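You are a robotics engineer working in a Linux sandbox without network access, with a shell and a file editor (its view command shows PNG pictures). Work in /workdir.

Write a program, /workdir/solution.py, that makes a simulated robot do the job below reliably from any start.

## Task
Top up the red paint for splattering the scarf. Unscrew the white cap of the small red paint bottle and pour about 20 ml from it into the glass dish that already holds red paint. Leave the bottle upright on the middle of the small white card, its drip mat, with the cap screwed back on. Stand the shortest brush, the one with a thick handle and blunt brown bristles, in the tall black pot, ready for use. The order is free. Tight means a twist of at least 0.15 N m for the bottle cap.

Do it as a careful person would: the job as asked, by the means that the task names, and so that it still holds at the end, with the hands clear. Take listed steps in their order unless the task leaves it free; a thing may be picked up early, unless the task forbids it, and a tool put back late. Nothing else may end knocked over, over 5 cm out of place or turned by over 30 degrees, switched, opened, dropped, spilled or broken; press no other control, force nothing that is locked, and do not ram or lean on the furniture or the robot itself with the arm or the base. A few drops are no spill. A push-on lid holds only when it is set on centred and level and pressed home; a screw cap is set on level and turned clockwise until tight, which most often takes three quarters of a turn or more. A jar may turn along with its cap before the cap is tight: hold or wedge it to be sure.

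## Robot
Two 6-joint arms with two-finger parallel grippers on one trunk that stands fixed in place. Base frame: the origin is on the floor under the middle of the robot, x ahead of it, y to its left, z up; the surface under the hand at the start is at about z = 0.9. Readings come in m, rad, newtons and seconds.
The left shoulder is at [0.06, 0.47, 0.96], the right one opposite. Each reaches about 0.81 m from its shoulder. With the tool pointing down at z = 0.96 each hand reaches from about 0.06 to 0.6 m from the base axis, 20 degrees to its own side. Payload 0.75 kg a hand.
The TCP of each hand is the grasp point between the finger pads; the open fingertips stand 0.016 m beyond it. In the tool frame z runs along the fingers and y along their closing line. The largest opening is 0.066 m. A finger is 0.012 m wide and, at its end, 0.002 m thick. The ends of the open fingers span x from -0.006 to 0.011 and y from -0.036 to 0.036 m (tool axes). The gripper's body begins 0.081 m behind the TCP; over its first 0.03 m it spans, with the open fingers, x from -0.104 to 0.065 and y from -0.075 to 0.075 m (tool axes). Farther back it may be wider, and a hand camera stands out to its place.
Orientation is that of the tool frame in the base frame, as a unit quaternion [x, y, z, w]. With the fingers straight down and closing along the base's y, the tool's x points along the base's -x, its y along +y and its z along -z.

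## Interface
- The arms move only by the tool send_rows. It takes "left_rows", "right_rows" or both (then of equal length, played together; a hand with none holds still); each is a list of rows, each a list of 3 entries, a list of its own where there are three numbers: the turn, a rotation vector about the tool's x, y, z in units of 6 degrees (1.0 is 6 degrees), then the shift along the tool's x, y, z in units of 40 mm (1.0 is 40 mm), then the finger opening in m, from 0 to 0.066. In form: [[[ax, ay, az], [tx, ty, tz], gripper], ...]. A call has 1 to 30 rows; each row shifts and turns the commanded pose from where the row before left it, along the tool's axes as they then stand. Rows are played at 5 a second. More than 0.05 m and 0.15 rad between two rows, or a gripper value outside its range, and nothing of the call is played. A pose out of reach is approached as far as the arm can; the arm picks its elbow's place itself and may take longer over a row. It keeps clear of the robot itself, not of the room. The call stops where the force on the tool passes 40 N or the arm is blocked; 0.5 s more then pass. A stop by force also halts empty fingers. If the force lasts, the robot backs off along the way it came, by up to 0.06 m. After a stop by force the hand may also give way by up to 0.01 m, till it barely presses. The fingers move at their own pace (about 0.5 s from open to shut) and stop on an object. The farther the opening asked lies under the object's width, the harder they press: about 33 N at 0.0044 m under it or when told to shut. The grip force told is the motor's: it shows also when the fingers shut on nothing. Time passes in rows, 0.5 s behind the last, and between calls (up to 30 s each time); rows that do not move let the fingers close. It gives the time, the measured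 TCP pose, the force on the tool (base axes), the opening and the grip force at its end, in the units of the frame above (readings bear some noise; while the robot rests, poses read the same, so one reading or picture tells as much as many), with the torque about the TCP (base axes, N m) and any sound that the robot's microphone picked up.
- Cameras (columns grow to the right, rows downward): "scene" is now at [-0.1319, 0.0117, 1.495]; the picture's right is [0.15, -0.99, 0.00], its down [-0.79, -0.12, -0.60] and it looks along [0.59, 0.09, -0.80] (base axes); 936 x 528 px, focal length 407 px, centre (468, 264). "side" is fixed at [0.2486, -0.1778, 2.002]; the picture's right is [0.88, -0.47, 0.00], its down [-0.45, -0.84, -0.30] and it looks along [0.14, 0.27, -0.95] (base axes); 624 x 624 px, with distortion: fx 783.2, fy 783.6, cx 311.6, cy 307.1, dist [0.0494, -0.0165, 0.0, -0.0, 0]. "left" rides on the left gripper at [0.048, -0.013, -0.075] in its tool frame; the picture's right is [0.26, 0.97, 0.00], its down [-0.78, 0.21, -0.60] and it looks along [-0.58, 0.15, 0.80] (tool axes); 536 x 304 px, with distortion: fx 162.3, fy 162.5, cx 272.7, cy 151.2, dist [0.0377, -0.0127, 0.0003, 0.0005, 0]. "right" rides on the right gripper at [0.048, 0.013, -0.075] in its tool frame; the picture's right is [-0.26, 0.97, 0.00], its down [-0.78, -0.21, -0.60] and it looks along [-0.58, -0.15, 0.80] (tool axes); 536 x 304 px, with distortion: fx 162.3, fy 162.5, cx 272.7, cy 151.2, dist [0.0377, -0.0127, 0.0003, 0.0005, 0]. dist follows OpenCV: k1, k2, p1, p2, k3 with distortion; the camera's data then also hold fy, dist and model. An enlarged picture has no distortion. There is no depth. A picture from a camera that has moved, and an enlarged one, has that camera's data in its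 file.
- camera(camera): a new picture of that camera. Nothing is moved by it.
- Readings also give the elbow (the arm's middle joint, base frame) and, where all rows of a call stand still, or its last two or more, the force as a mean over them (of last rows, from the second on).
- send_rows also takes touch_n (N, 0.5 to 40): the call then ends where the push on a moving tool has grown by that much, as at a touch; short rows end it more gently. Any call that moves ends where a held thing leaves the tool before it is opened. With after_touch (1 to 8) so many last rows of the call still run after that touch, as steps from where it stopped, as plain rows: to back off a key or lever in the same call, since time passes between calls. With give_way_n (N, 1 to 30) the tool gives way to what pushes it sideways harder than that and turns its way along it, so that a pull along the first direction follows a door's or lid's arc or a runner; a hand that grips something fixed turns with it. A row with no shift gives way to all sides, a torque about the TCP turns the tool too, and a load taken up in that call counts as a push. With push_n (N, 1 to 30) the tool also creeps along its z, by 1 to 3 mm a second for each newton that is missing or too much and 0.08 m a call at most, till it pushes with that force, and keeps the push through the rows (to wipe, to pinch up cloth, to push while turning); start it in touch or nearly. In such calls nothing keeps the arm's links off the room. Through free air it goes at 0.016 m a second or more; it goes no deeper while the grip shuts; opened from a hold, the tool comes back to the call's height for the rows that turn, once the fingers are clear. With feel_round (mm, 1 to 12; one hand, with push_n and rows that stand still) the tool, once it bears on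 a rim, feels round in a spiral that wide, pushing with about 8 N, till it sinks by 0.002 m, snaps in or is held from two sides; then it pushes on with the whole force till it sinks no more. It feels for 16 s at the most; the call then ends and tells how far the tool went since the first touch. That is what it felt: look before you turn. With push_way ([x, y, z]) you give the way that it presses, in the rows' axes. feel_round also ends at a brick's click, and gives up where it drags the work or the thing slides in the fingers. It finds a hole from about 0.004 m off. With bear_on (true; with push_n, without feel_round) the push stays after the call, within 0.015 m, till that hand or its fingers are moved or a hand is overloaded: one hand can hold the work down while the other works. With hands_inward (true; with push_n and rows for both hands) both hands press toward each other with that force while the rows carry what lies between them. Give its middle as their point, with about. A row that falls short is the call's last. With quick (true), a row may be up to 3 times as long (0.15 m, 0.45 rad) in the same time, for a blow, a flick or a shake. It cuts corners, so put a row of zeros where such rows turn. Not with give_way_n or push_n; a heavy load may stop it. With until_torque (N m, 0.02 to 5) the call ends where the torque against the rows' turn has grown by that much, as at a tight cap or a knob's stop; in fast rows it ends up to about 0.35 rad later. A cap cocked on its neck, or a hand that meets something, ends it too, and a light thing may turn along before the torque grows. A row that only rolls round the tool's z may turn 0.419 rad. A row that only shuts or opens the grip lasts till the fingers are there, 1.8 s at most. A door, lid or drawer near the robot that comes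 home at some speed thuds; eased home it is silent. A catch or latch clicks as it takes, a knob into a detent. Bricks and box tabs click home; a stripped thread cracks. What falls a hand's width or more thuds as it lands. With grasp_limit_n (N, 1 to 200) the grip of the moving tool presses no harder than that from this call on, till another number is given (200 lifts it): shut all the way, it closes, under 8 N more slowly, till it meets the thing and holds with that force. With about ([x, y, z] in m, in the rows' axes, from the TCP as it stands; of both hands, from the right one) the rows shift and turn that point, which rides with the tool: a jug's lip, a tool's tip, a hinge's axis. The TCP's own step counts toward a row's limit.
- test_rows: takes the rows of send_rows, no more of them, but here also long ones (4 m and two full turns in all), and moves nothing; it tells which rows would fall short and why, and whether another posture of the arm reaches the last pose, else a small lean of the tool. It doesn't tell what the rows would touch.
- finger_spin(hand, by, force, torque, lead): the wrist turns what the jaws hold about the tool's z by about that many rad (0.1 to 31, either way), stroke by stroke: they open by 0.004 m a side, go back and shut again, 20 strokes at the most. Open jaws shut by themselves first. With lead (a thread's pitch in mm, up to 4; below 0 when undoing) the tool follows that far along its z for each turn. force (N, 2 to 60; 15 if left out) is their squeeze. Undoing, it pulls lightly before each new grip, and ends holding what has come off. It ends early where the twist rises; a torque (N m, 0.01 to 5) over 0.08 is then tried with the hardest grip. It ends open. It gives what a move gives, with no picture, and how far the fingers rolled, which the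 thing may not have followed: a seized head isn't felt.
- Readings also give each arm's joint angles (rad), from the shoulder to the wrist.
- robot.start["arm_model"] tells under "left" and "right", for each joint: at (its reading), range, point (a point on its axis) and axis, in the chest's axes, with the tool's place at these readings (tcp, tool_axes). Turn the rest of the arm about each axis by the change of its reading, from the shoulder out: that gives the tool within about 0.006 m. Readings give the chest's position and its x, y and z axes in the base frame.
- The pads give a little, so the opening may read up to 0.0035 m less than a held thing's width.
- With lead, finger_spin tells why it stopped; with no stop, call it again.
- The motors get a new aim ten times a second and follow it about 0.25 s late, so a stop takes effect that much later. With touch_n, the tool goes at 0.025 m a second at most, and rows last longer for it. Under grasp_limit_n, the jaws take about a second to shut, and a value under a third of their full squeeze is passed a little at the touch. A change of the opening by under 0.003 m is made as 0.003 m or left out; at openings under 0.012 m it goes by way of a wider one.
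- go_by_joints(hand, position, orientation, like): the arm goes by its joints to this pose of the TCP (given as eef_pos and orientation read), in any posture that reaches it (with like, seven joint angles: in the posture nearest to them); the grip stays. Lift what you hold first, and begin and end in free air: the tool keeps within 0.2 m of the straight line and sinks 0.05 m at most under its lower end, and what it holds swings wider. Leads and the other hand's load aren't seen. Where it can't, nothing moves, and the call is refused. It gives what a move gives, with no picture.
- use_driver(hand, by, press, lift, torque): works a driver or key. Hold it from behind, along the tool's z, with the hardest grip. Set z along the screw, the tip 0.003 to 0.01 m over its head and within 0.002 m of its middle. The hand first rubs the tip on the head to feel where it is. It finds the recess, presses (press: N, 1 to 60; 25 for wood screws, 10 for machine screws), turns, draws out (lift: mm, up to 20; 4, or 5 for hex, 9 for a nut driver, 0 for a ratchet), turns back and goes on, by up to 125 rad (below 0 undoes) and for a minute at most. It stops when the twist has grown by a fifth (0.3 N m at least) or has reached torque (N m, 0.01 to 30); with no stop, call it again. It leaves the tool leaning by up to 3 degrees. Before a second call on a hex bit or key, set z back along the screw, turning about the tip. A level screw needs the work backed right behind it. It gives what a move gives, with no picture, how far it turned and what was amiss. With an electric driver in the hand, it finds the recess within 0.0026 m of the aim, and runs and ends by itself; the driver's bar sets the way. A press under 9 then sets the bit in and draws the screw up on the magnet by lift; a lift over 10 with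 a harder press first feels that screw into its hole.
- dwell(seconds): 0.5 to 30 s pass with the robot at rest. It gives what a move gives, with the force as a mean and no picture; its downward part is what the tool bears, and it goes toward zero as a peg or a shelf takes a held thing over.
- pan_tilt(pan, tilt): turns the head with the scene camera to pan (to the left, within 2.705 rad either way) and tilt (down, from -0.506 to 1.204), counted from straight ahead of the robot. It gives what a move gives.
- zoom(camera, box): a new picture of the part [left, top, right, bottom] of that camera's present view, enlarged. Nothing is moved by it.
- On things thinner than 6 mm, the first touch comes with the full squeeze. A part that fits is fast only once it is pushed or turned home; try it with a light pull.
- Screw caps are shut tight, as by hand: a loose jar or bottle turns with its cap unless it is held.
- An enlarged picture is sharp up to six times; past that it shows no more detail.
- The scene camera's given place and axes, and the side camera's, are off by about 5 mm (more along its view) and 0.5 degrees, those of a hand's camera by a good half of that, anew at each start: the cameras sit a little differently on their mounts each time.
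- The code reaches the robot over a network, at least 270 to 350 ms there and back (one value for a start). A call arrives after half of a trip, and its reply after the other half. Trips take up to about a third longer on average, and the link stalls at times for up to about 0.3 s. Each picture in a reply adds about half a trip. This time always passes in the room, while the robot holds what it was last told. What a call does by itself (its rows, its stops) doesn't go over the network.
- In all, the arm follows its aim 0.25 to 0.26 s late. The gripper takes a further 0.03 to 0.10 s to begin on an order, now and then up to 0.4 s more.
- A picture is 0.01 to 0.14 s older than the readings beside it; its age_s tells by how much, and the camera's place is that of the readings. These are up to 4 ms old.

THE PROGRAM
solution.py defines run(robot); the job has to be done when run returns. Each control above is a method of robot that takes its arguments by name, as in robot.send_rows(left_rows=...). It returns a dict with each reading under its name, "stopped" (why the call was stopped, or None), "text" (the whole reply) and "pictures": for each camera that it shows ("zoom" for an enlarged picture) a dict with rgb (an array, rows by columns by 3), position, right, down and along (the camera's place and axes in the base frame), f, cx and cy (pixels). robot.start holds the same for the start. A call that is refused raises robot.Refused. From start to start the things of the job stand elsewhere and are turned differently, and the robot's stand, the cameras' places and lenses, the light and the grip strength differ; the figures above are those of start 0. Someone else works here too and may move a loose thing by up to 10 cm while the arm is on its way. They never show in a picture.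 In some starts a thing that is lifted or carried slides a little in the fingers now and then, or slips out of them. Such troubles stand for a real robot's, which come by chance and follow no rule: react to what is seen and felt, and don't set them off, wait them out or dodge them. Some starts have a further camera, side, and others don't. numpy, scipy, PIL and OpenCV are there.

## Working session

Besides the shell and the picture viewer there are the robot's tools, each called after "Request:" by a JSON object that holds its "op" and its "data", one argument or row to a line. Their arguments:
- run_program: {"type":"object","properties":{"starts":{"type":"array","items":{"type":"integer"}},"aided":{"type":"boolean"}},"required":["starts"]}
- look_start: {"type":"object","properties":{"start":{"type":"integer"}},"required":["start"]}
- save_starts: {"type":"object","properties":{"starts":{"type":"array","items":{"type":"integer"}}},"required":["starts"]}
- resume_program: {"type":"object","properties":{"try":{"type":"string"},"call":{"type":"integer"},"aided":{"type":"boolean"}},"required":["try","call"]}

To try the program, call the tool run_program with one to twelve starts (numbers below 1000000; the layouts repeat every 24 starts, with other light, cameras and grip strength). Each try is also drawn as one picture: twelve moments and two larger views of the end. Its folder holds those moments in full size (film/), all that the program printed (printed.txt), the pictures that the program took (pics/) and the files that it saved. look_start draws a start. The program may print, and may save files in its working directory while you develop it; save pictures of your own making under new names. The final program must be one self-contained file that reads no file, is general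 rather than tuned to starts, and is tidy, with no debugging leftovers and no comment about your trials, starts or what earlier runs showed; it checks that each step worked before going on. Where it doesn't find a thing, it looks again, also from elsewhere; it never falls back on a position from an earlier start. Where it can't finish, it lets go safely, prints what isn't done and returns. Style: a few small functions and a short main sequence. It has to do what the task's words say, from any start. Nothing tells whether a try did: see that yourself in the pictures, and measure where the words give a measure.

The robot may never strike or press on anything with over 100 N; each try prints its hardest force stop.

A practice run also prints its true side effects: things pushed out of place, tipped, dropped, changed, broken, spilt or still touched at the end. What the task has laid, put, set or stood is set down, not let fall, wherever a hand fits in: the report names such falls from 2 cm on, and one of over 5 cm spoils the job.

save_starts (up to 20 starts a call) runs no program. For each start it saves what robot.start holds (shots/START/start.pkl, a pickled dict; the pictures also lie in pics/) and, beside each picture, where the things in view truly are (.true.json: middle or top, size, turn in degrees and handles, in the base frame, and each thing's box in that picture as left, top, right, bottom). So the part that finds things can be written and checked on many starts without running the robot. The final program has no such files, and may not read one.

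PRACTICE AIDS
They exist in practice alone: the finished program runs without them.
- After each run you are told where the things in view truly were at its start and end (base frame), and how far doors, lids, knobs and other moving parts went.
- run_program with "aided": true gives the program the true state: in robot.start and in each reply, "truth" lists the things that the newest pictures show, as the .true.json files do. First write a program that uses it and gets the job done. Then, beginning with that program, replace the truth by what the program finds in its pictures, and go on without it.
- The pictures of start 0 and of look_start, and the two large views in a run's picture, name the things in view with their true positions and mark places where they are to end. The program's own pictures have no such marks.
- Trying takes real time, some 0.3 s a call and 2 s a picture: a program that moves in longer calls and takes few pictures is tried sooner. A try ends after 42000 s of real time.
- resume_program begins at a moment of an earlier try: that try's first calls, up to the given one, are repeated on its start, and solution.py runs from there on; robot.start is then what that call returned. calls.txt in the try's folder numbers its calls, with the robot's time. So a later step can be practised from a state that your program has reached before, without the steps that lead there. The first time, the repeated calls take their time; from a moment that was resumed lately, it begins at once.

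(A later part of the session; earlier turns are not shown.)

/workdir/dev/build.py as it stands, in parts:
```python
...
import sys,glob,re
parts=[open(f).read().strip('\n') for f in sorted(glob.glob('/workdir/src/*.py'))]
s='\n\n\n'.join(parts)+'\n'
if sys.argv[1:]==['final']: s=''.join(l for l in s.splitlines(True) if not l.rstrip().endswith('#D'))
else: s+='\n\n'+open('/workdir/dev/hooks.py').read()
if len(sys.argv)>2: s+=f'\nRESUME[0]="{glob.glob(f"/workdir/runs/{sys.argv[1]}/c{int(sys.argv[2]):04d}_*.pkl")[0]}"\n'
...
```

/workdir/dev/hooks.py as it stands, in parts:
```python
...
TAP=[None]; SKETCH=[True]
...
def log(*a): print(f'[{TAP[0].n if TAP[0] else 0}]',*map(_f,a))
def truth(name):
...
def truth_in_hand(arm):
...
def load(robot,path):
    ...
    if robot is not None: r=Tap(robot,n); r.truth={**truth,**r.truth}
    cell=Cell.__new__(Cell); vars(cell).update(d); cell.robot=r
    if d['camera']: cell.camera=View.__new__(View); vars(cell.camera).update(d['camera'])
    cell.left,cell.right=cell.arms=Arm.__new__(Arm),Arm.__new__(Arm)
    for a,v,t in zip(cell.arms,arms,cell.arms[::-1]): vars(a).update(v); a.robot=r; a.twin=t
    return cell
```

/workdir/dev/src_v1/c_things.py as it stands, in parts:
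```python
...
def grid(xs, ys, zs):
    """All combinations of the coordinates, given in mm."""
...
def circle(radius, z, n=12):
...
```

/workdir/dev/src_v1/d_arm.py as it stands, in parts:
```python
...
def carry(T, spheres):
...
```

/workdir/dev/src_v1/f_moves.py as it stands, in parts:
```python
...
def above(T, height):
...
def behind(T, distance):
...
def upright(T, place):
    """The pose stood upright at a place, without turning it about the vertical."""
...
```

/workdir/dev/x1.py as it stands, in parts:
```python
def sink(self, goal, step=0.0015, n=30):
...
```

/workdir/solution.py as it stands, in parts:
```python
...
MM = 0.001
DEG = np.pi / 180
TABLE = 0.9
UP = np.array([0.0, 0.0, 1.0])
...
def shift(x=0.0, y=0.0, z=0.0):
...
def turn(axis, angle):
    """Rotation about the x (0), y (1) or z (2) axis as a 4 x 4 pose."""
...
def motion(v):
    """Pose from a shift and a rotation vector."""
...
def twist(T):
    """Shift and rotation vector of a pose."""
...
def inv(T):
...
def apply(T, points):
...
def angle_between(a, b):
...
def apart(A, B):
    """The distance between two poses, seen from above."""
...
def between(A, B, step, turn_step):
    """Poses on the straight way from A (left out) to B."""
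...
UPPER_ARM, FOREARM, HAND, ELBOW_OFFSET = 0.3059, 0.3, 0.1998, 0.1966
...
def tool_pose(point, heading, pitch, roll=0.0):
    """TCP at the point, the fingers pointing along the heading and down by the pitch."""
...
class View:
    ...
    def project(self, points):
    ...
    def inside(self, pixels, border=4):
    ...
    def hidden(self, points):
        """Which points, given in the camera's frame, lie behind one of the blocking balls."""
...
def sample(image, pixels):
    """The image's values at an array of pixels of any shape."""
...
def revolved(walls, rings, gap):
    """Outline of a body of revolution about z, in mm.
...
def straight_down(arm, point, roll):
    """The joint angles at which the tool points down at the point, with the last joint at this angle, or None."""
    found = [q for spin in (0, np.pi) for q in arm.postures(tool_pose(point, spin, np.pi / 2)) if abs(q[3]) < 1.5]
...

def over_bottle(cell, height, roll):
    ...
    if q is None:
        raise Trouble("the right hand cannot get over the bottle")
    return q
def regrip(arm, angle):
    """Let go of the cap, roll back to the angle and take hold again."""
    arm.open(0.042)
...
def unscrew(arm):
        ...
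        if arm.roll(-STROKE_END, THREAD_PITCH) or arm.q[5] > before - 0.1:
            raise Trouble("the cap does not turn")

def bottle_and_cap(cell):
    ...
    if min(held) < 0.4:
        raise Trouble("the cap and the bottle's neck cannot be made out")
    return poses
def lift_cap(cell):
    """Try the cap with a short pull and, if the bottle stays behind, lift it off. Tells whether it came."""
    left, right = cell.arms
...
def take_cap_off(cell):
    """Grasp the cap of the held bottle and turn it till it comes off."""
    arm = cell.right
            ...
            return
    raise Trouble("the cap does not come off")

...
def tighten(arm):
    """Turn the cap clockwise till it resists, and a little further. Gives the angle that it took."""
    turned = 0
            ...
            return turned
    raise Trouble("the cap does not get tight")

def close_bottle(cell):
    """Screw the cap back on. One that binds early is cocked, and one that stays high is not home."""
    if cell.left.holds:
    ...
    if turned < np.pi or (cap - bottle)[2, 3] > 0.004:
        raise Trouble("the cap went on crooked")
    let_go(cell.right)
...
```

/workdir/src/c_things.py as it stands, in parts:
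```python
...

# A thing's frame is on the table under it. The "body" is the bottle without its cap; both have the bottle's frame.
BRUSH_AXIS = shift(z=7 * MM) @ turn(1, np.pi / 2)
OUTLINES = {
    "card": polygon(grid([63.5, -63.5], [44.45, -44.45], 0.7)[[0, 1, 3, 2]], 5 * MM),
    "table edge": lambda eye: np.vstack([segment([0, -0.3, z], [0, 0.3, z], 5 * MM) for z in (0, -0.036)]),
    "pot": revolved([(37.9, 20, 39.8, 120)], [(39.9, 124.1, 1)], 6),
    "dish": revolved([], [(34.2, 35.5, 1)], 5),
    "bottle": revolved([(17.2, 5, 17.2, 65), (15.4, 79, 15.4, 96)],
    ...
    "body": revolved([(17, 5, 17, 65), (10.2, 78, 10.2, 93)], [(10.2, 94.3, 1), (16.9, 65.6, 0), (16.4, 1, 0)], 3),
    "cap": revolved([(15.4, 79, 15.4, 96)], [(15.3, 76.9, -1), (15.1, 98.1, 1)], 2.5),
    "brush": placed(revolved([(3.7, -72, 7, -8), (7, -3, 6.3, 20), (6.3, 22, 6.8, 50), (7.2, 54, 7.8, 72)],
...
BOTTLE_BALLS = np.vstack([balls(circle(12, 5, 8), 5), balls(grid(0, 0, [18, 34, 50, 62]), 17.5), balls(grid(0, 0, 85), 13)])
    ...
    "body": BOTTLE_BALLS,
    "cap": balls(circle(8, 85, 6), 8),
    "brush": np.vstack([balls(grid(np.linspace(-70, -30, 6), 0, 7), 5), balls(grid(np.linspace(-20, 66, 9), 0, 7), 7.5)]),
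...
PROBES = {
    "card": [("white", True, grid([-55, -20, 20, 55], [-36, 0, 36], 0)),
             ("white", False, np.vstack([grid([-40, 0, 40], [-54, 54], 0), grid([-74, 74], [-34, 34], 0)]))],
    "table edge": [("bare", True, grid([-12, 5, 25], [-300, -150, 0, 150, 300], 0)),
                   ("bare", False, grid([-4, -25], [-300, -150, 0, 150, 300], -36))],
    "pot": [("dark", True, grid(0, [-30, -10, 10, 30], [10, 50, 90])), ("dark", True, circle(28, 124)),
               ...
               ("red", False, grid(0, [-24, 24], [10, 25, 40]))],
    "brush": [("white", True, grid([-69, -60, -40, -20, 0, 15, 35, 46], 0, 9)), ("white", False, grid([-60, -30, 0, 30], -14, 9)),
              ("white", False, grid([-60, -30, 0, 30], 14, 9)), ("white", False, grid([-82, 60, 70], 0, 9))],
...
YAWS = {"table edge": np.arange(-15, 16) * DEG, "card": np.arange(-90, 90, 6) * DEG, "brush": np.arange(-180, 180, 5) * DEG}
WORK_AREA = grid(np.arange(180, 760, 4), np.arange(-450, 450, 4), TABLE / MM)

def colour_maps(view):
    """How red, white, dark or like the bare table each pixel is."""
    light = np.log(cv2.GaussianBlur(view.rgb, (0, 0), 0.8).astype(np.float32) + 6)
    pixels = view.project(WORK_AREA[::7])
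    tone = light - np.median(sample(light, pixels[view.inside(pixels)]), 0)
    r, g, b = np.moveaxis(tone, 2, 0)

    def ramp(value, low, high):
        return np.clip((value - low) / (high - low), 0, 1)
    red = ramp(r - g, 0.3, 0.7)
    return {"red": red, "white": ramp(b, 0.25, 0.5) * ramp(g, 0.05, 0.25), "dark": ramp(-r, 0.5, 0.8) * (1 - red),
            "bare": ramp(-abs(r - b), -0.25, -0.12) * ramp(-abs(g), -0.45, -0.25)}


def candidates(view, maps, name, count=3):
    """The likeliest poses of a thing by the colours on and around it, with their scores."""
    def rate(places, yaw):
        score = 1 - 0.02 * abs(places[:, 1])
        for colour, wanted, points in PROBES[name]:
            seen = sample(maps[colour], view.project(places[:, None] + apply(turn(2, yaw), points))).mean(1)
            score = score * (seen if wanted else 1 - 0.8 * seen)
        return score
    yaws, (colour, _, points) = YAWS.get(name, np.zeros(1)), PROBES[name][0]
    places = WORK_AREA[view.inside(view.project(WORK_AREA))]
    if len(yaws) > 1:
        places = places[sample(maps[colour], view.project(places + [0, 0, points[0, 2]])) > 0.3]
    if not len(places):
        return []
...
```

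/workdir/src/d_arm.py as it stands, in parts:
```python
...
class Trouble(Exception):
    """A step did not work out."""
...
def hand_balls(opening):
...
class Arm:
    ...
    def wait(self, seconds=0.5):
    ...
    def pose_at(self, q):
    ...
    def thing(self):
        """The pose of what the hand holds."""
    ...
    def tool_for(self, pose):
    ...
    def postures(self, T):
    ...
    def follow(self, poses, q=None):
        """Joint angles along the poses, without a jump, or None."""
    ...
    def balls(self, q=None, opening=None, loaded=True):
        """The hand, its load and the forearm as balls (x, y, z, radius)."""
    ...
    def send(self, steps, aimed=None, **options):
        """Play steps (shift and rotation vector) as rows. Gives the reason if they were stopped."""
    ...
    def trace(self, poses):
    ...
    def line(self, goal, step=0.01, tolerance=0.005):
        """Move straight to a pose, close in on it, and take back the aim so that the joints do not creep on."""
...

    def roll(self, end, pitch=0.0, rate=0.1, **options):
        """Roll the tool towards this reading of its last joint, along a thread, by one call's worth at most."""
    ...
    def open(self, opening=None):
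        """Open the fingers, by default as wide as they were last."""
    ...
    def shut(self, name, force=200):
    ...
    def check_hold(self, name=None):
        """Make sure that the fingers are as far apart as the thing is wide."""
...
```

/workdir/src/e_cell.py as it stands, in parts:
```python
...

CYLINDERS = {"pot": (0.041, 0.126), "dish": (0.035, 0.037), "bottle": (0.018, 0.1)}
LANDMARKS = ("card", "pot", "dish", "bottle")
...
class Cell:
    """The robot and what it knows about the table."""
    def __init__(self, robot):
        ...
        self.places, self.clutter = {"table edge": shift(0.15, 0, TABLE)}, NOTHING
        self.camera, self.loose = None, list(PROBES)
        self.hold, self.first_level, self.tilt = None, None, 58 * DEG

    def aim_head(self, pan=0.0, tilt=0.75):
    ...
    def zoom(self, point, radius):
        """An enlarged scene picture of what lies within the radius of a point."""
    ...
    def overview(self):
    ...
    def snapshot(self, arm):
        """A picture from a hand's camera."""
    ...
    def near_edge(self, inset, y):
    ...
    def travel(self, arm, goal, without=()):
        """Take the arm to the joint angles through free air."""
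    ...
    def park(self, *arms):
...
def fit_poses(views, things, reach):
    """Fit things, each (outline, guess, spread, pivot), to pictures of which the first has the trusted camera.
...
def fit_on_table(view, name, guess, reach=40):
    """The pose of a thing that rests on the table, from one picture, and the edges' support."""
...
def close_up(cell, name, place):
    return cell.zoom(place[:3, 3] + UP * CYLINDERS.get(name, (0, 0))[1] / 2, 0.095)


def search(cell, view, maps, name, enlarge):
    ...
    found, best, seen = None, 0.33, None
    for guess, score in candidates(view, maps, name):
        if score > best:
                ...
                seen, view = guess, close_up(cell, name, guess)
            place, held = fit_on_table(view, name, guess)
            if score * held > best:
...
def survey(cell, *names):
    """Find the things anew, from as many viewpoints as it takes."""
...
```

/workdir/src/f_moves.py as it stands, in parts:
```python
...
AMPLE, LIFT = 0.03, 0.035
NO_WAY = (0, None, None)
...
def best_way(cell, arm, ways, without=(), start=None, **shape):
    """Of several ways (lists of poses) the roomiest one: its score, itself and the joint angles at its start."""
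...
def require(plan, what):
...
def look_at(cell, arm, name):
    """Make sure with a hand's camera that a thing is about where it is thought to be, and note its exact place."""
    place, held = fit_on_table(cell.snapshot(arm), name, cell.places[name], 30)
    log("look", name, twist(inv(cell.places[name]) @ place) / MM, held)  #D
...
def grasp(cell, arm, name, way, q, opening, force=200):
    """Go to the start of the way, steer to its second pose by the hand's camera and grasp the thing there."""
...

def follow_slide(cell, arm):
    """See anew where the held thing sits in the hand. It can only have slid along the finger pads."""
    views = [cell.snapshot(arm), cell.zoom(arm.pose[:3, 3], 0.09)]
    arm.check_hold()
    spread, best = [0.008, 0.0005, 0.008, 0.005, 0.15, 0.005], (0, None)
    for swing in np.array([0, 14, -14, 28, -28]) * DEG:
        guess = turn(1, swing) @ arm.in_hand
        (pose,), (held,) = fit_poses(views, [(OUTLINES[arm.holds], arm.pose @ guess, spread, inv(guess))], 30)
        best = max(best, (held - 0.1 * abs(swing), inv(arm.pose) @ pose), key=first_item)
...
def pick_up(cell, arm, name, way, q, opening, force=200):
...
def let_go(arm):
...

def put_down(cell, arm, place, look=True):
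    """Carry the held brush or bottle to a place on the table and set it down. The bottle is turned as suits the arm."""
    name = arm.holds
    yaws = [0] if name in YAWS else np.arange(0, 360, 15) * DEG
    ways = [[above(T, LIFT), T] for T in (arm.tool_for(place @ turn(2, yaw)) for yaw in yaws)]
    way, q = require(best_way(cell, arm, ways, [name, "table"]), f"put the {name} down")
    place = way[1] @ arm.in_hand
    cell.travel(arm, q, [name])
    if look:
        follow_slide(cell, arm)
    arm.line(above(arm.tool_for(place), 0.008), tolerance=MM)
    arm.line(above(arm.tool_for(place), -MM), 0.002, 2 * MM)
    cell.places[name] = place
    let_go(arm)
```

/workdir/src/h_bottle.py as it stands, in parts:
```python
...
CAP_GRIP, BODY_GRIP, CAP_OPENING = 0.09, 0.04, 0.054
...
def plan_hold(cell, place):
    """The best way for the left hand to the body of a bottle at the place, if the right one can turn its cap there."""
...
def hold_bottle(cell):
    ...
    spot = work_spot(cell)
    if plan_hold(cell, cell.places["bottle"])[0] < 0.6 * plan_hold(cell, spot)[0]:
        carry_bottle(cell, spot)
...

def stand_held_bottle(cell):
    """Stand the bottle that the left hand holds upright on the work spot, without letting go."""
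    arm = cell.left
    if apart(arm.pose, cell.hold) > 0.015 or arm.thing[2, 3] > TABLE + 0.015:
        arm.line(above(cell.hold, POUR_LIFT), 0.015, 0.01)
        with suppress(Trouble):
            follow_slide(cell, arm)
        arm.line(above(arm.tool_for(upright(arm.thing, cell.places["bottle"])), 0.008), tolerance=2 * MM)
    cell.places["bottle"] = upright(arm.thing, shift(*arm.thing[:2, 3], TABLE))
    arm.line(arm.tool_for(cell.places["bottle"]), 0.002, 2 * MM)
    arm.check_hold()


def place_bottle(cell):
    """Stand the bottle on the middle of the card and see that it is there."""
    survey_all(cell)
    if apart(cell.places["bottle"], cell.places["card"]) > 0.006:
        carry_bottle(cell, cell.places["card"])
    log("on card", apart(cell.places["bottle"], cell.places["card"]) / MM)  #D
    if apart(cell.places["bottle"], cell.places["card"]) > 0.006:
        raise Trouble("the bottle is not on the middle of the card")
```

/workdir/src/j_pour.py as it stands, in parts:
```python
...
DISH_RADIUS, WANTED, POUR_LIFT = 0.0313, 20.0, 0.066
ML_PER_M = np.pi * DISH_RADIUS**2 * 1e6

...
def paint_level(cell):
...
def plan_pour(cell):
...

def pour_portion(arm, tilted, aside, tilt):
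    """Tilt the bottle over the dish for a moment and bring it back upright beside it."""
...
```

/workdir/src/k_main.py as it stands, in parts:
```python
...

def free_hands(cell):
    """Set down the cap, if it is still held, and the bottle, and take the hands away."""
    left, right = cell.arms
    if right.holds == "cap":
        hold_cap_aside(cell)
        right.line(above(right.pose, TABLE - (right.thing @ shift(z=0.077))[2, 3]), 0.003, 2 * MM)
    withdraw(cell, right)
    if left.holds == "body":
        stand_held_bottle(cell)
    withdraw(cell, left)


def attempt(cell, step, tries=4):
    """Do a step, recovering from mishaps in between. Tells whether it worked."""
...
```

View /workdir/dev/m.png

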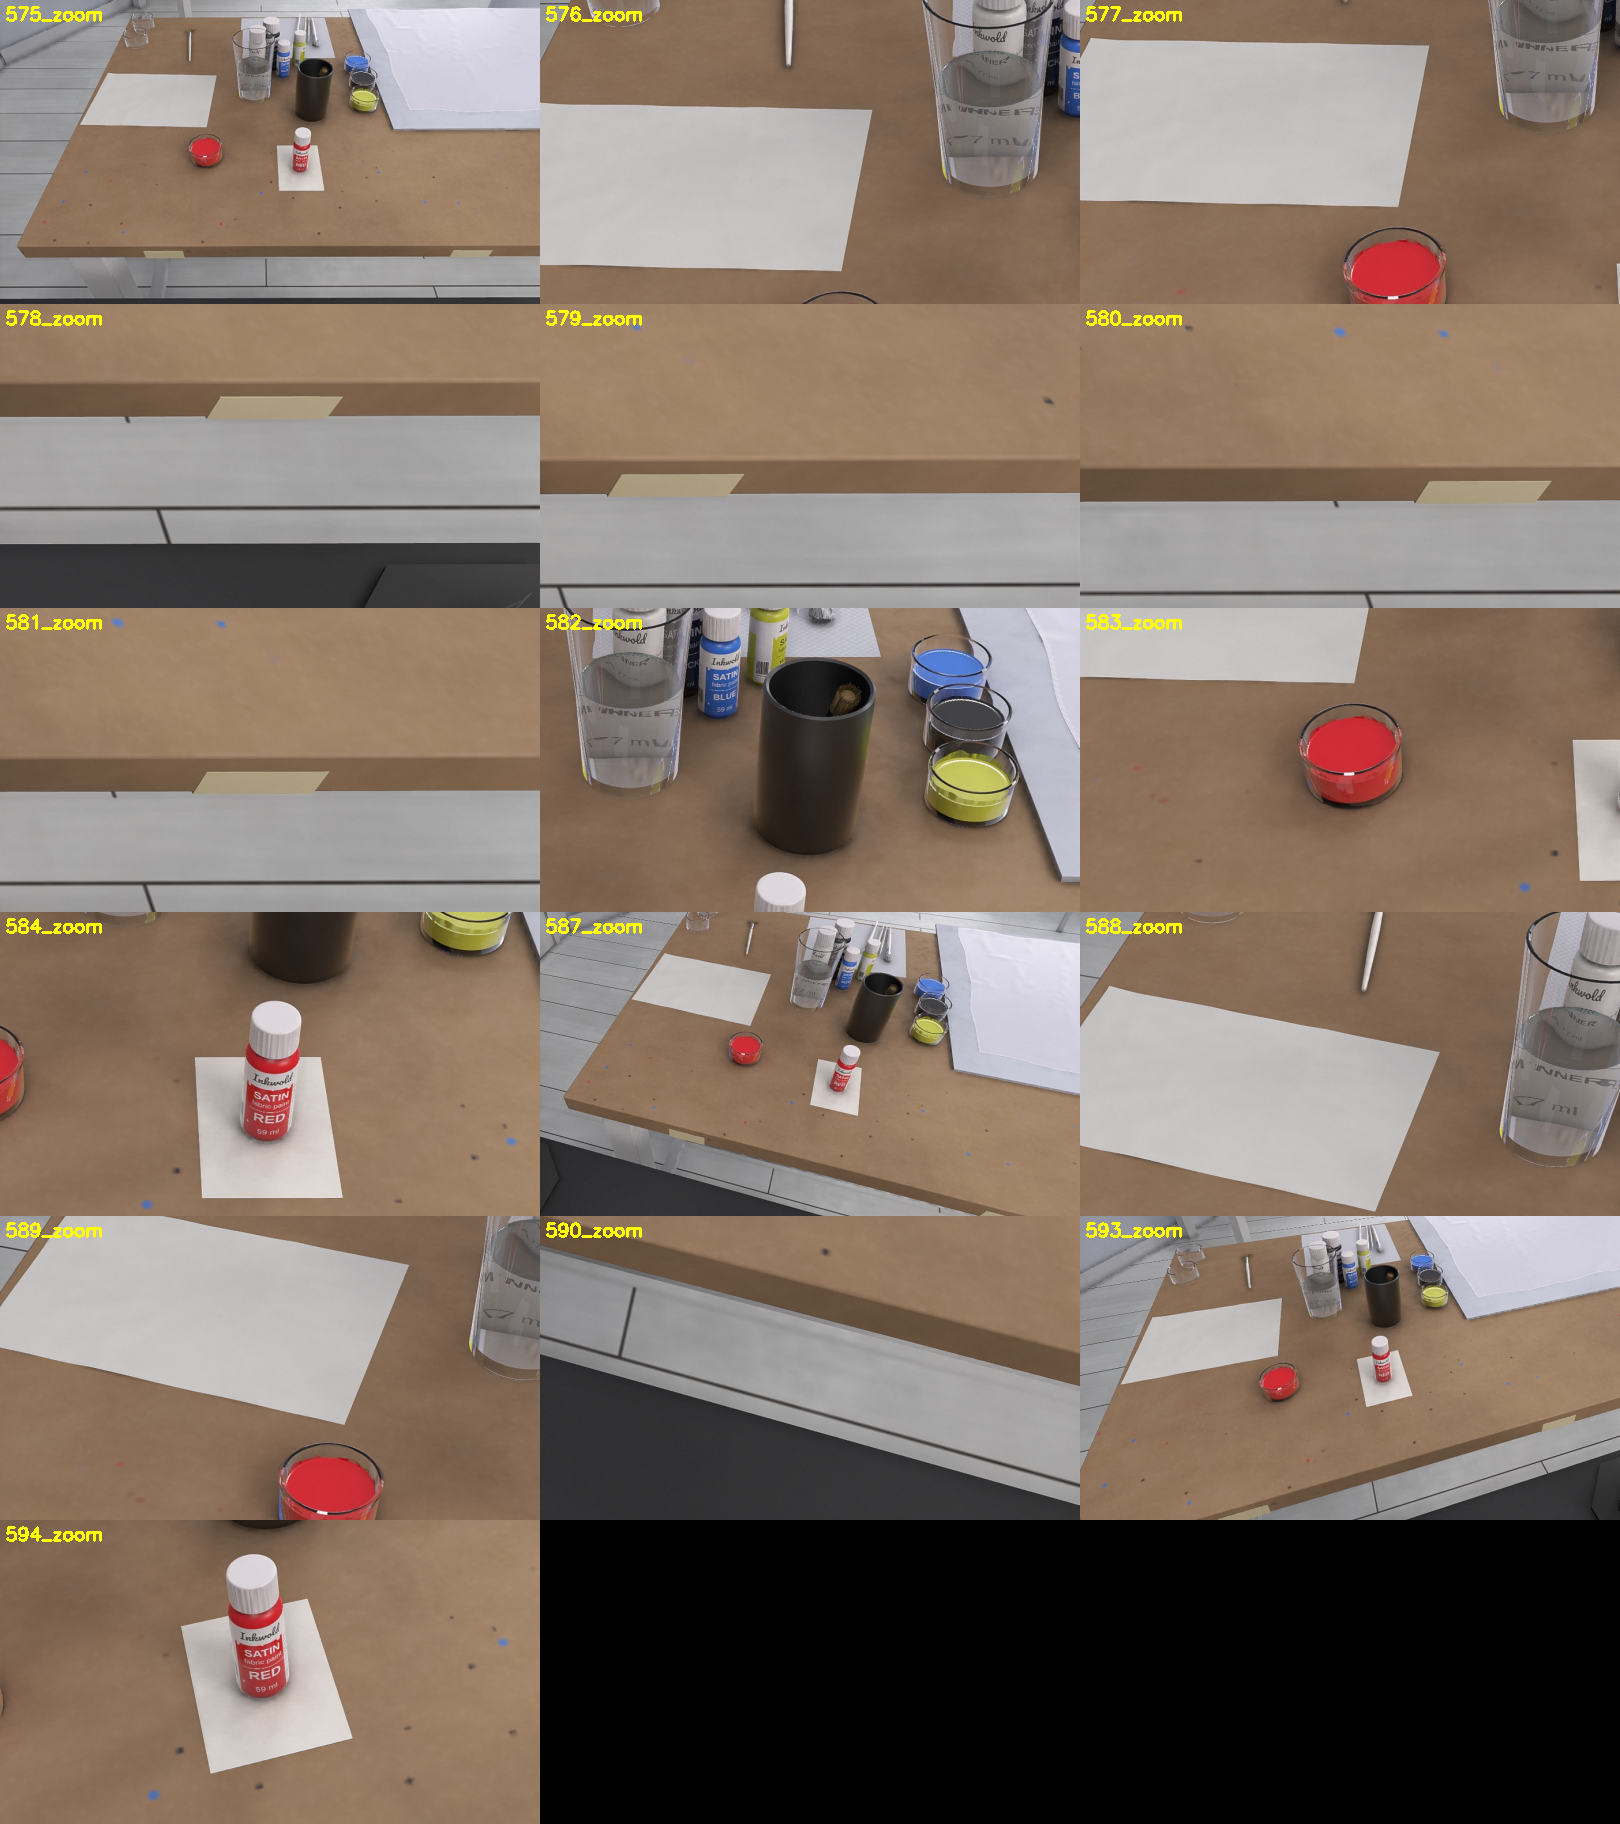

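```bash
cd /workdir; cp -r src dev/src_v2; python - <<'EOF'
import re
def sub(f,a,b,n=1):
    p='/workdir/src/'+f; s=open(p).read(); assert s.count(a)>=1,(f,a); 
    if n==1: assert s.count(a)==1,(f,a,s.count(a))
    open(p,'w').write(s.replace(a,b))
# things
sub('c_things.py','''# A thing's frame is on the table under it. The "body" is the bottle without its cap; both have the bottle's frame.''',
 '''# A thing's frame is on the table under it. The "body" is the bottle without its cap.''')
sub('c_things.py','''revolved([(15.4, 79, 15.4, 96)], [(15.3, 76.9, -1), (15.1, 98.1, 1)], 2.5)''','''revolved([(15.4, 2, 15.4, 19)], [(15.3, 0, -1), (15.1, 21.2, 1)], 2.5)''')
sub('c_things.py','''balls(circle(8, 85, 6), 8)''','''balls(circle(8, 8, 6), 8)''')
sub('c_things.py','''    "brush": [("white", True, grid([-69''','''    "body": [("red", True, grid(-12, [-11, 0, 11], [8, 20, 32, 66])), ("red", True, grid(-9, [-5, 0, 5], [80, 88])),
             ("red", False, grid(0, [-24, 24], [10, 25, 40]))],
    "cap": [("white", True, circle(11, 21)), ("bare", True, circle(27, 0)[3:10]), ("white", False, circle(26, 21))],
    "brush": [("white", True, grid([-69''')
sub('c_things.py','''def colour_maps(view):
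    """How red, white, dark or like the bare table each pixel is."""
    light = np.log(cv2.GaussianBlur(view.rgb, (0, 0), 0.8).astype(np.float32) + 6)
    pixels = view.project(WORK_AREA[::7])
    tone = light - np.median(sample(light, pixels[view.inside(pixels)]), 0)
    r, g, b = np.moveaxis(tone, 2, 0)

    def ramp(value, low, high):
        return np.clip((value - low) / (high - low), 0, 1)
''','''def ramp(value, low, high):
    return np.clip((value - low) / (high - low), 0, 1)


def redness(view, points):
    """How red the picture is at these points."""
    light = np.log(sample(view.rgb, view.project(points)) + 6.0)
    return ramp(light[..., 0] - light[..., 1], 0.45, 0.95)


def colour_maps(view):
    """How red, white, dark or like the bare table each pixel is, compared with the table's colour."""
    light = np.log(cv2.GaussianBlur(view.rgb, (0, 0), 0.8).astype(np.float32) + 6)
    pixels = view.project(WORK_AREA[::7])
    tone = light - np.median(sample(light, pixels[view.inside(pixels)]), 0)
    r, g, b = np.moveaxis(tone, 2, 0)
''')
sub('c_things.py','''    yaws, (colour, _, points) = YAWS.get(name, np.zeros(1)), PROBES[name][0]
    places = WORK_AREA[view.inside(view.project(WORK_AREA))]
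    if len(yaws) > 1:
        places = places[sample(maps[colour], view.project(places + [0, 0, points[0, 2]])) > 0.3]
''','''    yaws = YAWS.get(name, np.zeros(1))
    places = WORK_AREA[view.inside(view.project(WORK_AREA))]
    if len(yaws) > 1:
        places = places[sample(cv2.dilate(maps[PROBES[name][0][0]], np.ones((31, 31))), view.project(places)) > 0.3]
''')
# arm
sub('d_arm.py','''    def roll(self''','''    def sink(self, goal, step=0.0025, press=0.011):
        """Lower the tool in short steps, steering with arm and wrist, till it is at the goal or trails its aim by press."""
        def nudge(v):
            aimed = self.follow([self.pose_at(self.q + self.lag) @ motion(v)])
            if not aimed or self.send([v], aimed[0]):
                raise Trouble(f"the {self.hand} hand cannot go down")
        height, trail = (self.pose - goal)[2, 3], 0
        while height > 0 and trail < press:
            miss = twist(inv(self.pose) @ above(goal, height))
            aside = 0.7 * miss[:3] / max(1, np.linalg.norm(miss[:3]) / 0.004)
            nudge(np.r_[aside - step * self.pose[2, :3], np.cross(UP, aside) / HAND + 0.3 * miss[3:]])
            before, height = height, (self.pose - goal)[2, 3]
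            trail = max(0, trail + step - (before - height))
            TRAIL.append((self.pose - goal)[:3, 3] / MM)  #D
        if trail >= press:
            nudge(np.r_[(trail - 0.003) * self.pose[2, :3], 0, 0, 0])
        log("sink", self.hand, trail / MM, twist(inv(goal) @ self.pose)[3:] / DEG, trail_text())  #D

    def roll(self''')
# cell
sub('e_cell.py','''"bottle": (0.018, 0.1)}''','''"bottle": (0.018, 0.1), "cap": (0.016, 0.022)}''')
sub('e_cell.py','''self.camera, self.loose = None, list(PROBES)
        self.hold, self.first_level, self.tilt = None, None, 58 * DEG
''','''self.camera, self.loose = None, ["table edge", *LANDMARKS, "brush"]
        self.hold, self.uncapped, self.first_level, self.tilt = None, False, None, 70 * DEG

    def looks(self, name):
        """The name of the shape that a thing has just now."""
        return "body" if name == "bottle" and self.uncapped else name
''')
sub('e_cell.py','candidates(view, maps, name):','candidates(view, maps, cell.looks(name)):')
sub('e_cell.py','place, held = fit_on_table(view, name, guess)','place, held = fit_on_table(view, cell.looks(name), guess)')
# moves
sub('f_moves.py','fit_on_table(cell.snapshot(arm), name, cell.places[name], 30)','fit_on_table(cell.snapshot(arm), cell.looks(name), cell.places[name], 30)')
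sub('f_moves.py','''def follow_slide(cell, arm):''','''def base_height(view, bottle):
    """Where along the bottle's supposed axis its red body truly begins."""
    heights = np.arange(-40, 24, 0.5)
    red = redness(view, apply(bottle, grid(0, 0, heights))[:, None] + circle(5, 0, 6)).mean(1)
    steps = [red[i:i + 10].mean() - red[i - 16:i].mean() for i in range(16, len(red) - 10)]
    log("base", heights[16 + np.argmax(steps)], max(steps))  #D
    return heights[16 + np.argmax(steps)] * MM if max(steps) > 0.3 else 0


def follow_slide(cell, arm):''')
sub('f_moves.py','''    arm.check_hold()
    spread, best =''','''    arm.check_hold()
    dump(arm, views)  #D
    if arm.holds == "body":
        arm.in_hand = arm.in_hand @ shift(z=base_height(views[0], arm.thing))
    spread, best =''')
s=open('/workdir/src/f_moves.py').read()
s=s[:s.index('def put_down')]+'''def put_down(cell, arm, place, look=True):
    """Carry the held thing to a place on the table and set it down. A round thing is turned as suits the arm."""
    name = arm.holds
    yaws = [0] if name in YAWS else np.arange(0, 360, 15) * DEG

    def tool_at(place):
        T = arm.tool_for(place)
        fingers = carry(T, hand_balls(arm.opening))
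        return above(T, max(-2 * MM, TABLE - (fingers[:, 2] - fingers[:, 3]).min()))
    ways = [[above(T, LIFT), T] for T in (tool_at(place @ turn(2, yaw)) for yaw in yaws)]
    way, q = require(best_way(cell, arm, ways, [name, "table"]), f"put the {name} down")
    place = upright(way[1] @ arm.in_hand, place)
    cell.travel(arm, q, [name])
    if look:
        follow_slide(cell, arm)
    arm.line(above(tool_at(place), 0.025), tolerance=3 * MM)
    arm.sink(tool_at(place))
    cell.places[name] = place
    let_go(arm)
'''
open('/workdir/src/f_moves.py','w').write(s)
# bottle
sub('h_bottle.py','''    if plan_hold(cell, cell.places["bottle"])[0] < 0.6 * plan_hold(cell, spot)[0]:''','''    if not cell.uncapped and plan_hold(cell, cell.places["bottle"])[0] < 0.6 * plan_hold(cell, spot)[0]:''')
s=open('/workdir/src/h_bottle.py').read()
s=s[:s.index('def stand_held_bottle')]+'''def stand_held_bottle(cell):
    """Stand the bottle that the left hand holds upright on the work spot, without letting go."""
    arm = cell.left
    if apart(arm.pose, cell.hold) > 0.015 or (arm.pose - cell.hold)[2, 3] > 0.01:
        arm.line(above(cell.hold, POUR_LIFT), 0.015, 0.01)
        with suppress(Trouble):
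            follow_slide(cell, arm)
        goal = arm.tool_for(upright(arm.thing, cell.places["bottle"]))
        arm.line(above(goal, 0.022), tolerance=3 * MM)
        arm.sink(above(goal, -0.006))
    arm.check_hold()


def regrip_bottle(cell):
    """Stand the bottle down, take it afresh at the first height, and see where it stands."""
    arm = cell.left
    stand_held_bottle(cell)
    guess = upright(arm.thing, shift(*arm.thing[:2, 3], TABLE))
    arm.open()
    arm.line(shift(*(arm.pose - cell.hold)[:2, 3]) @ cell.hold, 0.004, 1.5 * MM)
    arm.shut("body")
    place, held = fit_on_table(cell.zoom(guess[:3, 3] + UP * 0.07, 0.06), cell.looks("bottle"), guess)
    log("regrip", (place - guess)[:2, 3] / MM, held, truth("paint bottle"))  #D
    cell.places["bottle"] = place if held > 0.45 and apart(place, guess) < 0.012 else guess
    arm.holds, arm.in_hand, cell.hold = "body", inv(arm.pose) @ cell.places["bottle"], arm.pose


'''+s[s.index('def place_bottle'):]
open('/workdir/src/h_bottle.py','w').write(s)
EOF
cat > src/i_cap.py <<'EOF'
# ---------------------------------------------------------------- the cap

SEAT, CAP_MIDDLE = shift(z=0.0769), shift(z=0.008)
THREAD_PITCH, STROKE_END, TIGHT = 0.0033, 2.65, 0.22


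def straight_down(arm, point, roll):
    """The joint angles at which the tool points down at the point, with the last joint at this angle, or None."""
    found = [q for spin in (0, np.pi) for q in arm.postures(tool_pose(point, spin, np.pi / 2)) if abs(q[3]) < 1.5]
    return np.r_[found[0][:5], roll] if found else None


def over_bottle(cell, height, roll):
    q = straight_down(cell.right, cell.places["bottle"][:3, 3] + UP * (CAP_GRIP + height), roll)
    if q is None:
        raise Trouble("the right hand cannot get over the bottle")
    return q


def regrip_cap(arm, angle):
    """Let go of the cap, roll back to the angle and take hold again."""
    arm.open(0.042)
    arm.roll(angle, rate=0.25)
    arm.shut("cap")


def unscrew(arm):
    while arm.q[5] > 0.2 - STROKE_END:
        before = arm.q[5]
        if arm.roll(-STROKE_END, THREAD_PITCH) or arm.q[5] > before - 0.1:
            raise Trouble("the cap does not turn")


def cap_gap(cell):
    """See by all three cameras where the bottle and the cap are in the hands. Gives the cap's height over its seat."""
    left, right = cell.arms
    views = [cell.snapshot(left), cell.snapshot(right), cell.zoom(left.pose[:3, 3] + UP * 0.06, 0.05)][::-1]
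    left.check_hold()
    right.check_hold("cap")
    spread, pivots = [0.004, 0.004, 0.004, 0.03, 0.03, 1e-6], (SEAT @ CAP_MIDDLE, CAP_MIDDLE)
    poses, held = fit_poses(views, [(OUTLINES["body"], left.thing, spread, pivots[0]),
                                    (OUTLINES["cap"], right.thing, spread, pivots[1])], 16)
    log("pair", held, (poses[1] @ pivots[1] - poses[0] @ pivots[0])[:3, 3] / MM, poses[0][:3, 2], poses[1][:3, 2], poses[0][2, 3])  #D
    if min(held) < 0.45:
        raise Trouble("the cap and the bottle's neck cannot be made out")
    for arm, pose, pivot in zip(cell.arms, poses, pivots):
        arm.in_hand = inv(arm.pose) @ upright(pose, pose @ pivot) @ inv(pivot)
    return (right.thing - left.thing @ SEAT)[2, 3]


def lift_cap(cell):
    """Try the cap with a short pull and, if the bottle stays behind, lift it off. Tells whether it came."""
    left, right = cell.arms
    start, level = right.pose, left.pose[2, 3]
    right.in_hand = inv(start) @ above(left.thing @ SEAT, THREAD_PITCH)
    right.line(above(start, 0.01), 0.003, 0.004)
    log("pull", (left.pose[2, 3] - level) / MM, (right.pose - start)[2, 3] / MM)  #D
    if (right.pose - start)[2, 3] - (left.pose[2, 3] - level) < 0.005:
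        right.line(start, 0.003, 2 * MM)
        return False
    right.line(above(start, 0.032), 0.005, 2 * MM)
    right.holds, cell.uncapped = "cap", True
    if cap_gap(cell) < 0.02:
        raise Trouble("the cap is not clear of the neck")
    return True


def take_cap_off(cell):
    """Grasp the cap of the held bottle and turn it till it comes off."""
    arm = cell.right
    q = over_bottle(cell, 0.07, STROKE_END)
    grasp(cell, arm, "bottle", [arm.pose_at(q), above(arm.pose_at(q), -0.07)], q, CAP_OPENING)
    unscrew(arm)
    for angle in (0, STROKE_END, STROKE_END):
        regrip_cap(arm, angle)
        unscrew(arm)
        if lift_cap(cell):
            return
    raise Trouble("the cap does not come off")


def raise_cap(cell):
    """Lift the held cap straight up till it is well above the bottle's neck."""
    cell.right.line(above(cell.right.pose, TABLE + 0.127 - cell.right.thing[2, 3]), 0.006, 0.01)


def plan_cap_spot(cell):
    """The way down to a free part of the table, out of the bottle's way, and the joint angles at its top."""
    arm, plans = cell.right, [NO_WAY]
    for x, y in product((0.06, 0.1), (0.2, 0.25, 0.3, 0.35, 0.4)):
        q = straight_down(arm, cell.near_edge(x, cell.hold[1, 3] - y)[:3, 3] + UP * 0.13, -STROKE_END)
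        if q is not None:
            score, way, _ = best_way(cell, arm, [[arm.pose_at(q), above(arm.pose_at(q), -0.1)]], ["table"], q)
            plans.append((score * (1 + 0.2 * y), way, q))
    return require(max(plans, key=first_item), "take the cap aside")


def hold_cap_aside(cell):
    """If the held cap is near the bottle, take it away and hold it low over the table."""
    if cell.right.holds == "cap" and apart(cell.right.pose, cell.hold) < 0.12:
        way, q = plan_cap_spot(cell)
        raise_cap(cell)
        cell.travel(cell.right, q, ["bottle"])
        cell.right.line(way[1])


def put_cap_down(cell):
    hold_cap_aside(cell)
    put_down(cell, cell.right, shift(*plan_cap_spot(cell)[0][1][:2, 3], TABLE))


def pick_cap_up(cell):
    """Find the cap on the table and take it from straight above."""
    cell.park(cell.right)
    survey(cell, "cap")
    grips = [tool_pose(cell.places["cap"][:3, 3] + UP * 0.018, spin, np.pi / 2) for spin in np.arange(0, 360, 30) * DEG]
    ways = [[behind(T, 0.07), T] for T in grips]
    way, q = require(best_way(cell, cell.right, ways, ["cap", "table"], opening=CAP_OPENING), "take the cap")
    pick_up(cell, cell.right, "cap", way, q, CAP_OPENING)
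    del cell.places["cap"]


def hold_cap_square(cell):
    """Have the cap in the right hand, square and deep enough between the fingers, if need be by way of the table."""
    arm = cell.right
    if arm.holds:
        follow_slide(cell, arm)
        if angle_between(arm.in_hand[:3, 2], -UP) > 7 * DEG or abs(arm.in_hand[0, 3]) > 0.007 or arm.in_hand[2, 3] > 0.024:
            put_cap_down(cell)
    if not arm.holds:
        pick_cap_up(cell)


def open_bottle(cell):
    """Leave the bottle open in the left hand."""
    if not cell.left.holds:
        hold_bottle(cell)
    if not cell.right.holds:
        cell.uncapped = redness(cell.overview(), apply(shift(*cell.left.thing[:3, 3]), grid(-9, [-3, 0, 3], [82, 86]))).mean() > 0.5
        if not cell.uncapped:
            take_cap_off(cell)


def set_cap_on(cell):
    """Lower the cap level onto the neck, centring it by sight on the way. Where it lands on the rim, begin again."""
    left, right = cell.arms

    def over_seat(gap):
        return right.tool_for(above(upright(right.thing, left.thing @ SEAT), gap))
    for _ in range(6):
        hold_cap_square(cell)
        raise_cap(cell)
        cell.travel(right, over_bottle(cell, 0.05, -STROKE_END), ["bottle"])
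        right.line(over_seat(0.05), tolerance=2 * MM)
        for goal in (0.035, 0.025, 0.001):
            right.sink(over_seat(goal), 0.0013, 0.0065)
            gap = cap_gap(cell)
        if gap < 0.006:
            right.holds, cell.uncapped = None, False
            return
        raise_cap(cell)
    raise Trouble("the cap does not go onto the neck")


def tighten(arm):
    """Turn the cap clockwise till it resists, and a little further. Gives the angle that it took."""
    turned = 0
    for _ in range(8):
        if arm.q[5] > STROKE_END - 0.2:
            regrip_cap(arm, 0.2 - STROKE_END)
        before = arm.q[5]
        stopped = arm.roll(STROKE_END, THREAD_PITCH, until_torque=TIGHT)
        turned += arm.q[5] - before
        if stopped:
            arm.roll(arm.q[5] + 0.2, rate=0.03)
        log("tighten", turned, arm.torque, bool(stopped))  #D
        if stopped and arm.torque > TIGHT:
            return turned
    raise Trouble("the cap does not get tight")


def close_bottle(cell):
    """Screw the cap back on. One that binds early is cocked, and one that stays high is not home."""
    open_bottle(cell)
    hold_cap_aside(cell)
    regrip_bottle(cell)
    set_cap_on(cell)
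    if tighten(cell.right) < np.pi or cap_gap(cell) > 0.003:
        raise Trouble("the cap went on crooked")
    let_go(cell.right)
EOF
python - <<'EOF'
s=open('/workdir/src/j_pour.py').read()
s=s[:s.index('def pour_portion')]+'''def check_dish_below(cell):
    """Make sure by the left hand's camera that the paint is still under the bottle."""
    view = cell.snapshot(cell.left)
    view.blockers = np.vstack([view.blockers, carry(inv(view.pose) @ cell.left.thing, BOTTLE_BALLS + [0, 0, 0, 3 * MM])])
    paint = apply(cell.places["dish"], np.vstack([circle(radius, 18, 16) for radius in (8, 16, 24)]))
    paint = paint[view.inside(view.project(paint)) & ~view.hidden(apply(inv(view.pose), paint))]
    cell.left.check_hold()
    log("dish below", len(paint), len(paint) and redness(view, paint).mean())  #D
    if len(paint) > 8 and redness(view, paint).mean() < 0.5:
        raise Trouble("the dish is not under the bottle")


def pour_portion(cell, tilted, aside):
    """Tilt the bottle a step further over the dish for a moment and bring it back upright beside it."""
    arm = cell.left
    try:
        arm.trace(between(arm.pose, tilted(0), 0.015, 0.06) + [tilted(a) for a in np.linspace(5, 60, 12) * DEG])
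        check_dish_below(cell)
        angles = np.r_[np.linspace(60 * DEG, cell.tilt - 11 * DEG, 6)[1:], cell.tilt - np.array([8, 5, 3, 1.5, 0.5, 0]) * DEG]
        arm.trace([tilted(a) for a in angles])
        arm.wait(1.5)
        log("tilt", cell.tilt / DEG, twist(inv(tilted(cell.tilt)) @ arm.pose) / MM, truth("paint bottle"))  #D
    finally:
        angles = np.linspace(angle_between(arm.thing[:3, 2], UP), 0, 16)[1:]
        arm.trace([tilted(a) for a in angles] + between(tilted(0), aside, 0.015, 0.06))


def pour_portions(cell):
    """Pour at growing tilts, reading the dish's level in between. Tells whether enough is in, not if the bottle has slid."""
    arm = cell.left
    arm.line(above(cell.hold, POUR_LIFT), 0.015, 0.01)
    survey(cell, "dish")
    tilted, aside = plan_pour(cell)
    arm.line(aside, 0.015, 0.01)
    while True:
        level = paint_level(cell)
        cell.first_level = cell.first_level or level
        missing = WANTED - (level - cell.first_level) * ML_PER_M
        log("poured", WANTED - missing)  #D
        if missing < 2:
            return True
        if cell.tilt > 115 * DEG:
            raise Trouble("the bottle gives no more paint")
        follow_slide(cell, arm)
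        if inv(arm.in_hand)[2, 3] > BODY_GRIP + 0.011:
            return False
        cell.tilt += min((missing - 0.5) / ML_PER_DEGREE, 6) * DEG
        pour_portion(cell, tilted, aside)


def pour(cell):
    """Pour the wanted amount into the dish, taking the bottle afresh whenever it has slid in the fingers."""
    open_bottle(cell)
    hold_cap_aside(cell)
    for _ in range(10):
        if pour_portions(cell):
            return
        regrip_bottle(cell)
    raise Trouble("the bottle keeps sliding in the fingers")
'''
s=s.replace("ML_PER_M = np.pi * DISH_RADIUS**2 * 1e6","ML_PER_M, ML_PER_DEGREE = np.pi * DISH_RADIUS**2 * 1e6, 2.5")
open('/workdir/src/j_pour.py','w').write(s)
s=open('/workdir/src/k_main.py').read()
a=s.index('def free_hands'); b=s.index('def attempt')
s=s[:a]+'''def free_hands(cell):
    """Set down the cap, if it is still held, and the bottle, and take the hands away."""
    if cell.right.holds == "cap":
        put_cap_down(cell)
    withdraw(cell, cell.right)
    if cell.left.holds == "body":
        stand_held_bottle(cell)
    withdraw(cell, cell.left)


'''+s[b:]
open('/workdir/src/k_main.py','w').write(s)
s=open('/workdir/dev/hooks.py').read()
s+='''
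TRAIL=[]
def trail_text():
    t=' '.join(f'({a:.1f} {b:.1f} {c:.1f})' for a,b,c in TRAIL[-7:]); n=len(TRAIL); TRAIL.clear(); return f'n={n} '+t
def dump(arm,views):
    pickle.dump((arm.holds,arm.pose,arm.in_hand,[{k:v for k,v in vars(w).items() if k!='lab'} for w in views],truth_in_hand(arm)),open(f'h{TAP[0].n:04d}_{arm.holds}.dump','wb'))
'''
s=s.replace("cell=Cell.__new__(Cell); vars(cell).update(d); cell.robot=r","cell=Cell.__new__(Cell); vars(cell).update(d); cell.robot=r; old='uncapped' not in d")
s=s.replace("    return cell\n\nTRAIL","    return cell\n\nTRAIL").replace("a.robot=r; a.twin=t\n","a.robot=r; a.twin=t\n    if old:\n        cell.uncapped=cell.right.holds=='cap'; cell.right.in_hand=cell.right.in_hand@SEAT; cell.tilt=max(cell.tilt,70*DEG); cell.loose=[n for n in cell.loose]\n")
open('/workdir/dev/hooks.py','w').write(s)
EOF
python dev/build.py 025_start4 293; python -m pyflakes solution.py 2>/dev/null | head; df -h /workdir | tail -1
```

```text
/dev/vda        252G  7.4G   74G  10% /
```

Request:
{"op": "resume_program", "data": {
  "try": "025_start4",
  "call": 293,
  "aided": true
}}

```text
start 4: the program ran to its end; ended at 1736 s after 952 calls; force stops 0; side effects: none; picture: runs/030_start4/film.png
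truly, at the start (base frame, m): paint bottle middle [0.501, 0.1, 0.948], turned -90.0 degrees; red paint dish middle [0.571, 0.157, 0.918], turned -167.0 degrees; blank gift card middle [0.425, 0.11, 0.9], turned 0.0 degrees; stencil brush middle [0.327, -0.108, 0.907], turned 80.0 degrees; brush pot middle [0.478, -0.041, 0.962], turned -53.0 degrees; bottle cap middle [0.502, 0.1, 0.988], turned -90.0 degrees
truly, at the end (base frame, m): paint bottle middle [0.423, 0.111, 0.948], turned -83.0 degrees; red paint dish middle [0.571, 0.157, 0.918], turned -167.0 degrees; blank gift card middle [0.425, 0.11, 0.9], turned 0.0 degrees; stencil brush middle [0.489, -0.034, 0.979], turned 21.0 degrees; brush pot middle [0.478, -0.041, 0.962], turned -53.0 degrees
e [-4.8 -3.2  4.2] 4]
[1087] line right [ 1.1  0.3 -2.1]
[1090] line right [0.8 0.  1.9]
[1100] sink right 7.069 [ 0.159  0.216 -0.1  ] n=9 (0.0 -0.4 17.1) (0.1 0.2 16.9) (0.2 0.4 16.5) (0.3 0.0 15.2) (-0.5 -0.7 12.6) (-0.8 -0.6 12.5) (-0.8 -0.4 12.3)
[1105] pair [0.7596 0.8667] [-0.8 -0.1 48.5] [-0.003 -0.006  1.   ] [-0.059 -0.001  0.998] 0.9004
[1125] sink right 0 [-0.082 -0.14   0.167] n=20 (-0.4 -0.3 8.3) (-0.3 0.1 7.1) (-0.2 0.0 6.0) (-0.1 0.3 5.4) (-0.1 -0.1 1.6) (-0.4 -0.2 0.0) (-0.4 0.4 -3.1)
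[1130] pair [0.6751 0.9085] [-0.6  0.2 21.5] [ 0.001 -0.     1.   ] [-0.062  0.008  0.998] 0.9
[1149] sink right 6.928 [-0.104 -0.031 -0.022] n=18 (-0.3 -0.1 8.9) (-0.1 0.4 8.6) (-0.5 0.1 6.3) (-0.6 -0.1 4.7) (-0.4 0.3 4.6) (-0.0 0.3 4.2) (0.5 0.1 3.9)
[1154] pair [0.6283 0.831] [-0.2 -0.8  5.2] [ 0.012 -0.003  1.   ] [-0.049  0.015  0.999] 0.9001
[1155] tighten 2.995 0.01912 False
[1156] tighten 5.275 0.06186 False
[1160] tighten 8.267 0.1299 False
[1161] send_rows STOPPED: stopped in row 11 (right hand): the torque grew by the amount asked; the commanded pose is now the measured one
[1162] tighten 9.302 0.2857 True
[1167] pair [0.5486 0.8661] [-1.8 -0.3 -0.9] [-0.025  0.034  0.999] [-0.048  0.015  0.999] 0.9008
[1170] line right [ 0.2 -1.3  3.8]
== c1170_free_hands call 1170 t 1604.4
[1175] line left [0.984 0.044 0.388]
== c1179_place_bottle call 1179 t 1645.3
[1181] search card 0.998 [0.43  0.108]
[1182] search table edge 0.9715 [ 0.245 -0.446]
[1183] search pot 0.8389 [ 0.484 -0.042]
[1184] search dish 0.8806 [0.576 0.155]
[1185] search bottle 0.5318 [ 0.268 -0.051]
[1190] look bottle [-0.4 -1.5 -0.  -0.  -0.  -0. ] 0.8247
[1195] line left [0.8 0.3 2. ]
[1197] look bottle [-0.143 -0.009 -0.    -0.    -0.     0.   ] 0.6562
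[1205] line left [ 0.121  0.785 -0.718]
[1206] grasp bottle left 0.0294 17.8
[1208] line left [ 0.   0.8 -6.2]
[1211] held bottle [-0.6 -0.   2.2 -7.3 -6.8  3.3] 0.8305 [true [19.8 -4.7 36.4] 1]
[1215] held bottle [-0.1 -0.5  0.3 -1.8 -3.3  0.9] 0.8723 [true [21.3 -1.6 38.6] 1]
[1218] line left [-1.2 -0.1  0.9]
[1233] sink left 11.48 [0.487 0.328 0.242] n=14 (1.2 -0.4 16.7) (0.7 0.1 12.1) (0.4 0.7 11.2) (0.3 0.4 8.5) (0.3 0.5 6.3) (0.7 0.2 4.2) (0.1 -0.8 2.4)
[1236] line left [-0.3  0.3 -3.5]
[1240] search card 0.8494 [0.43  0.108]
[1242] search table edge 0.9736 [ 0.245 -0.45 ]
[1243] search pot 0.8332 [ 0.484 -0.042]
[1244] search dish 0.8995 [0.576 0.155]
[1245] search bottle 0.6981 [0.429 0.11 ]
[1245] on card 1.931
The job is done.
```

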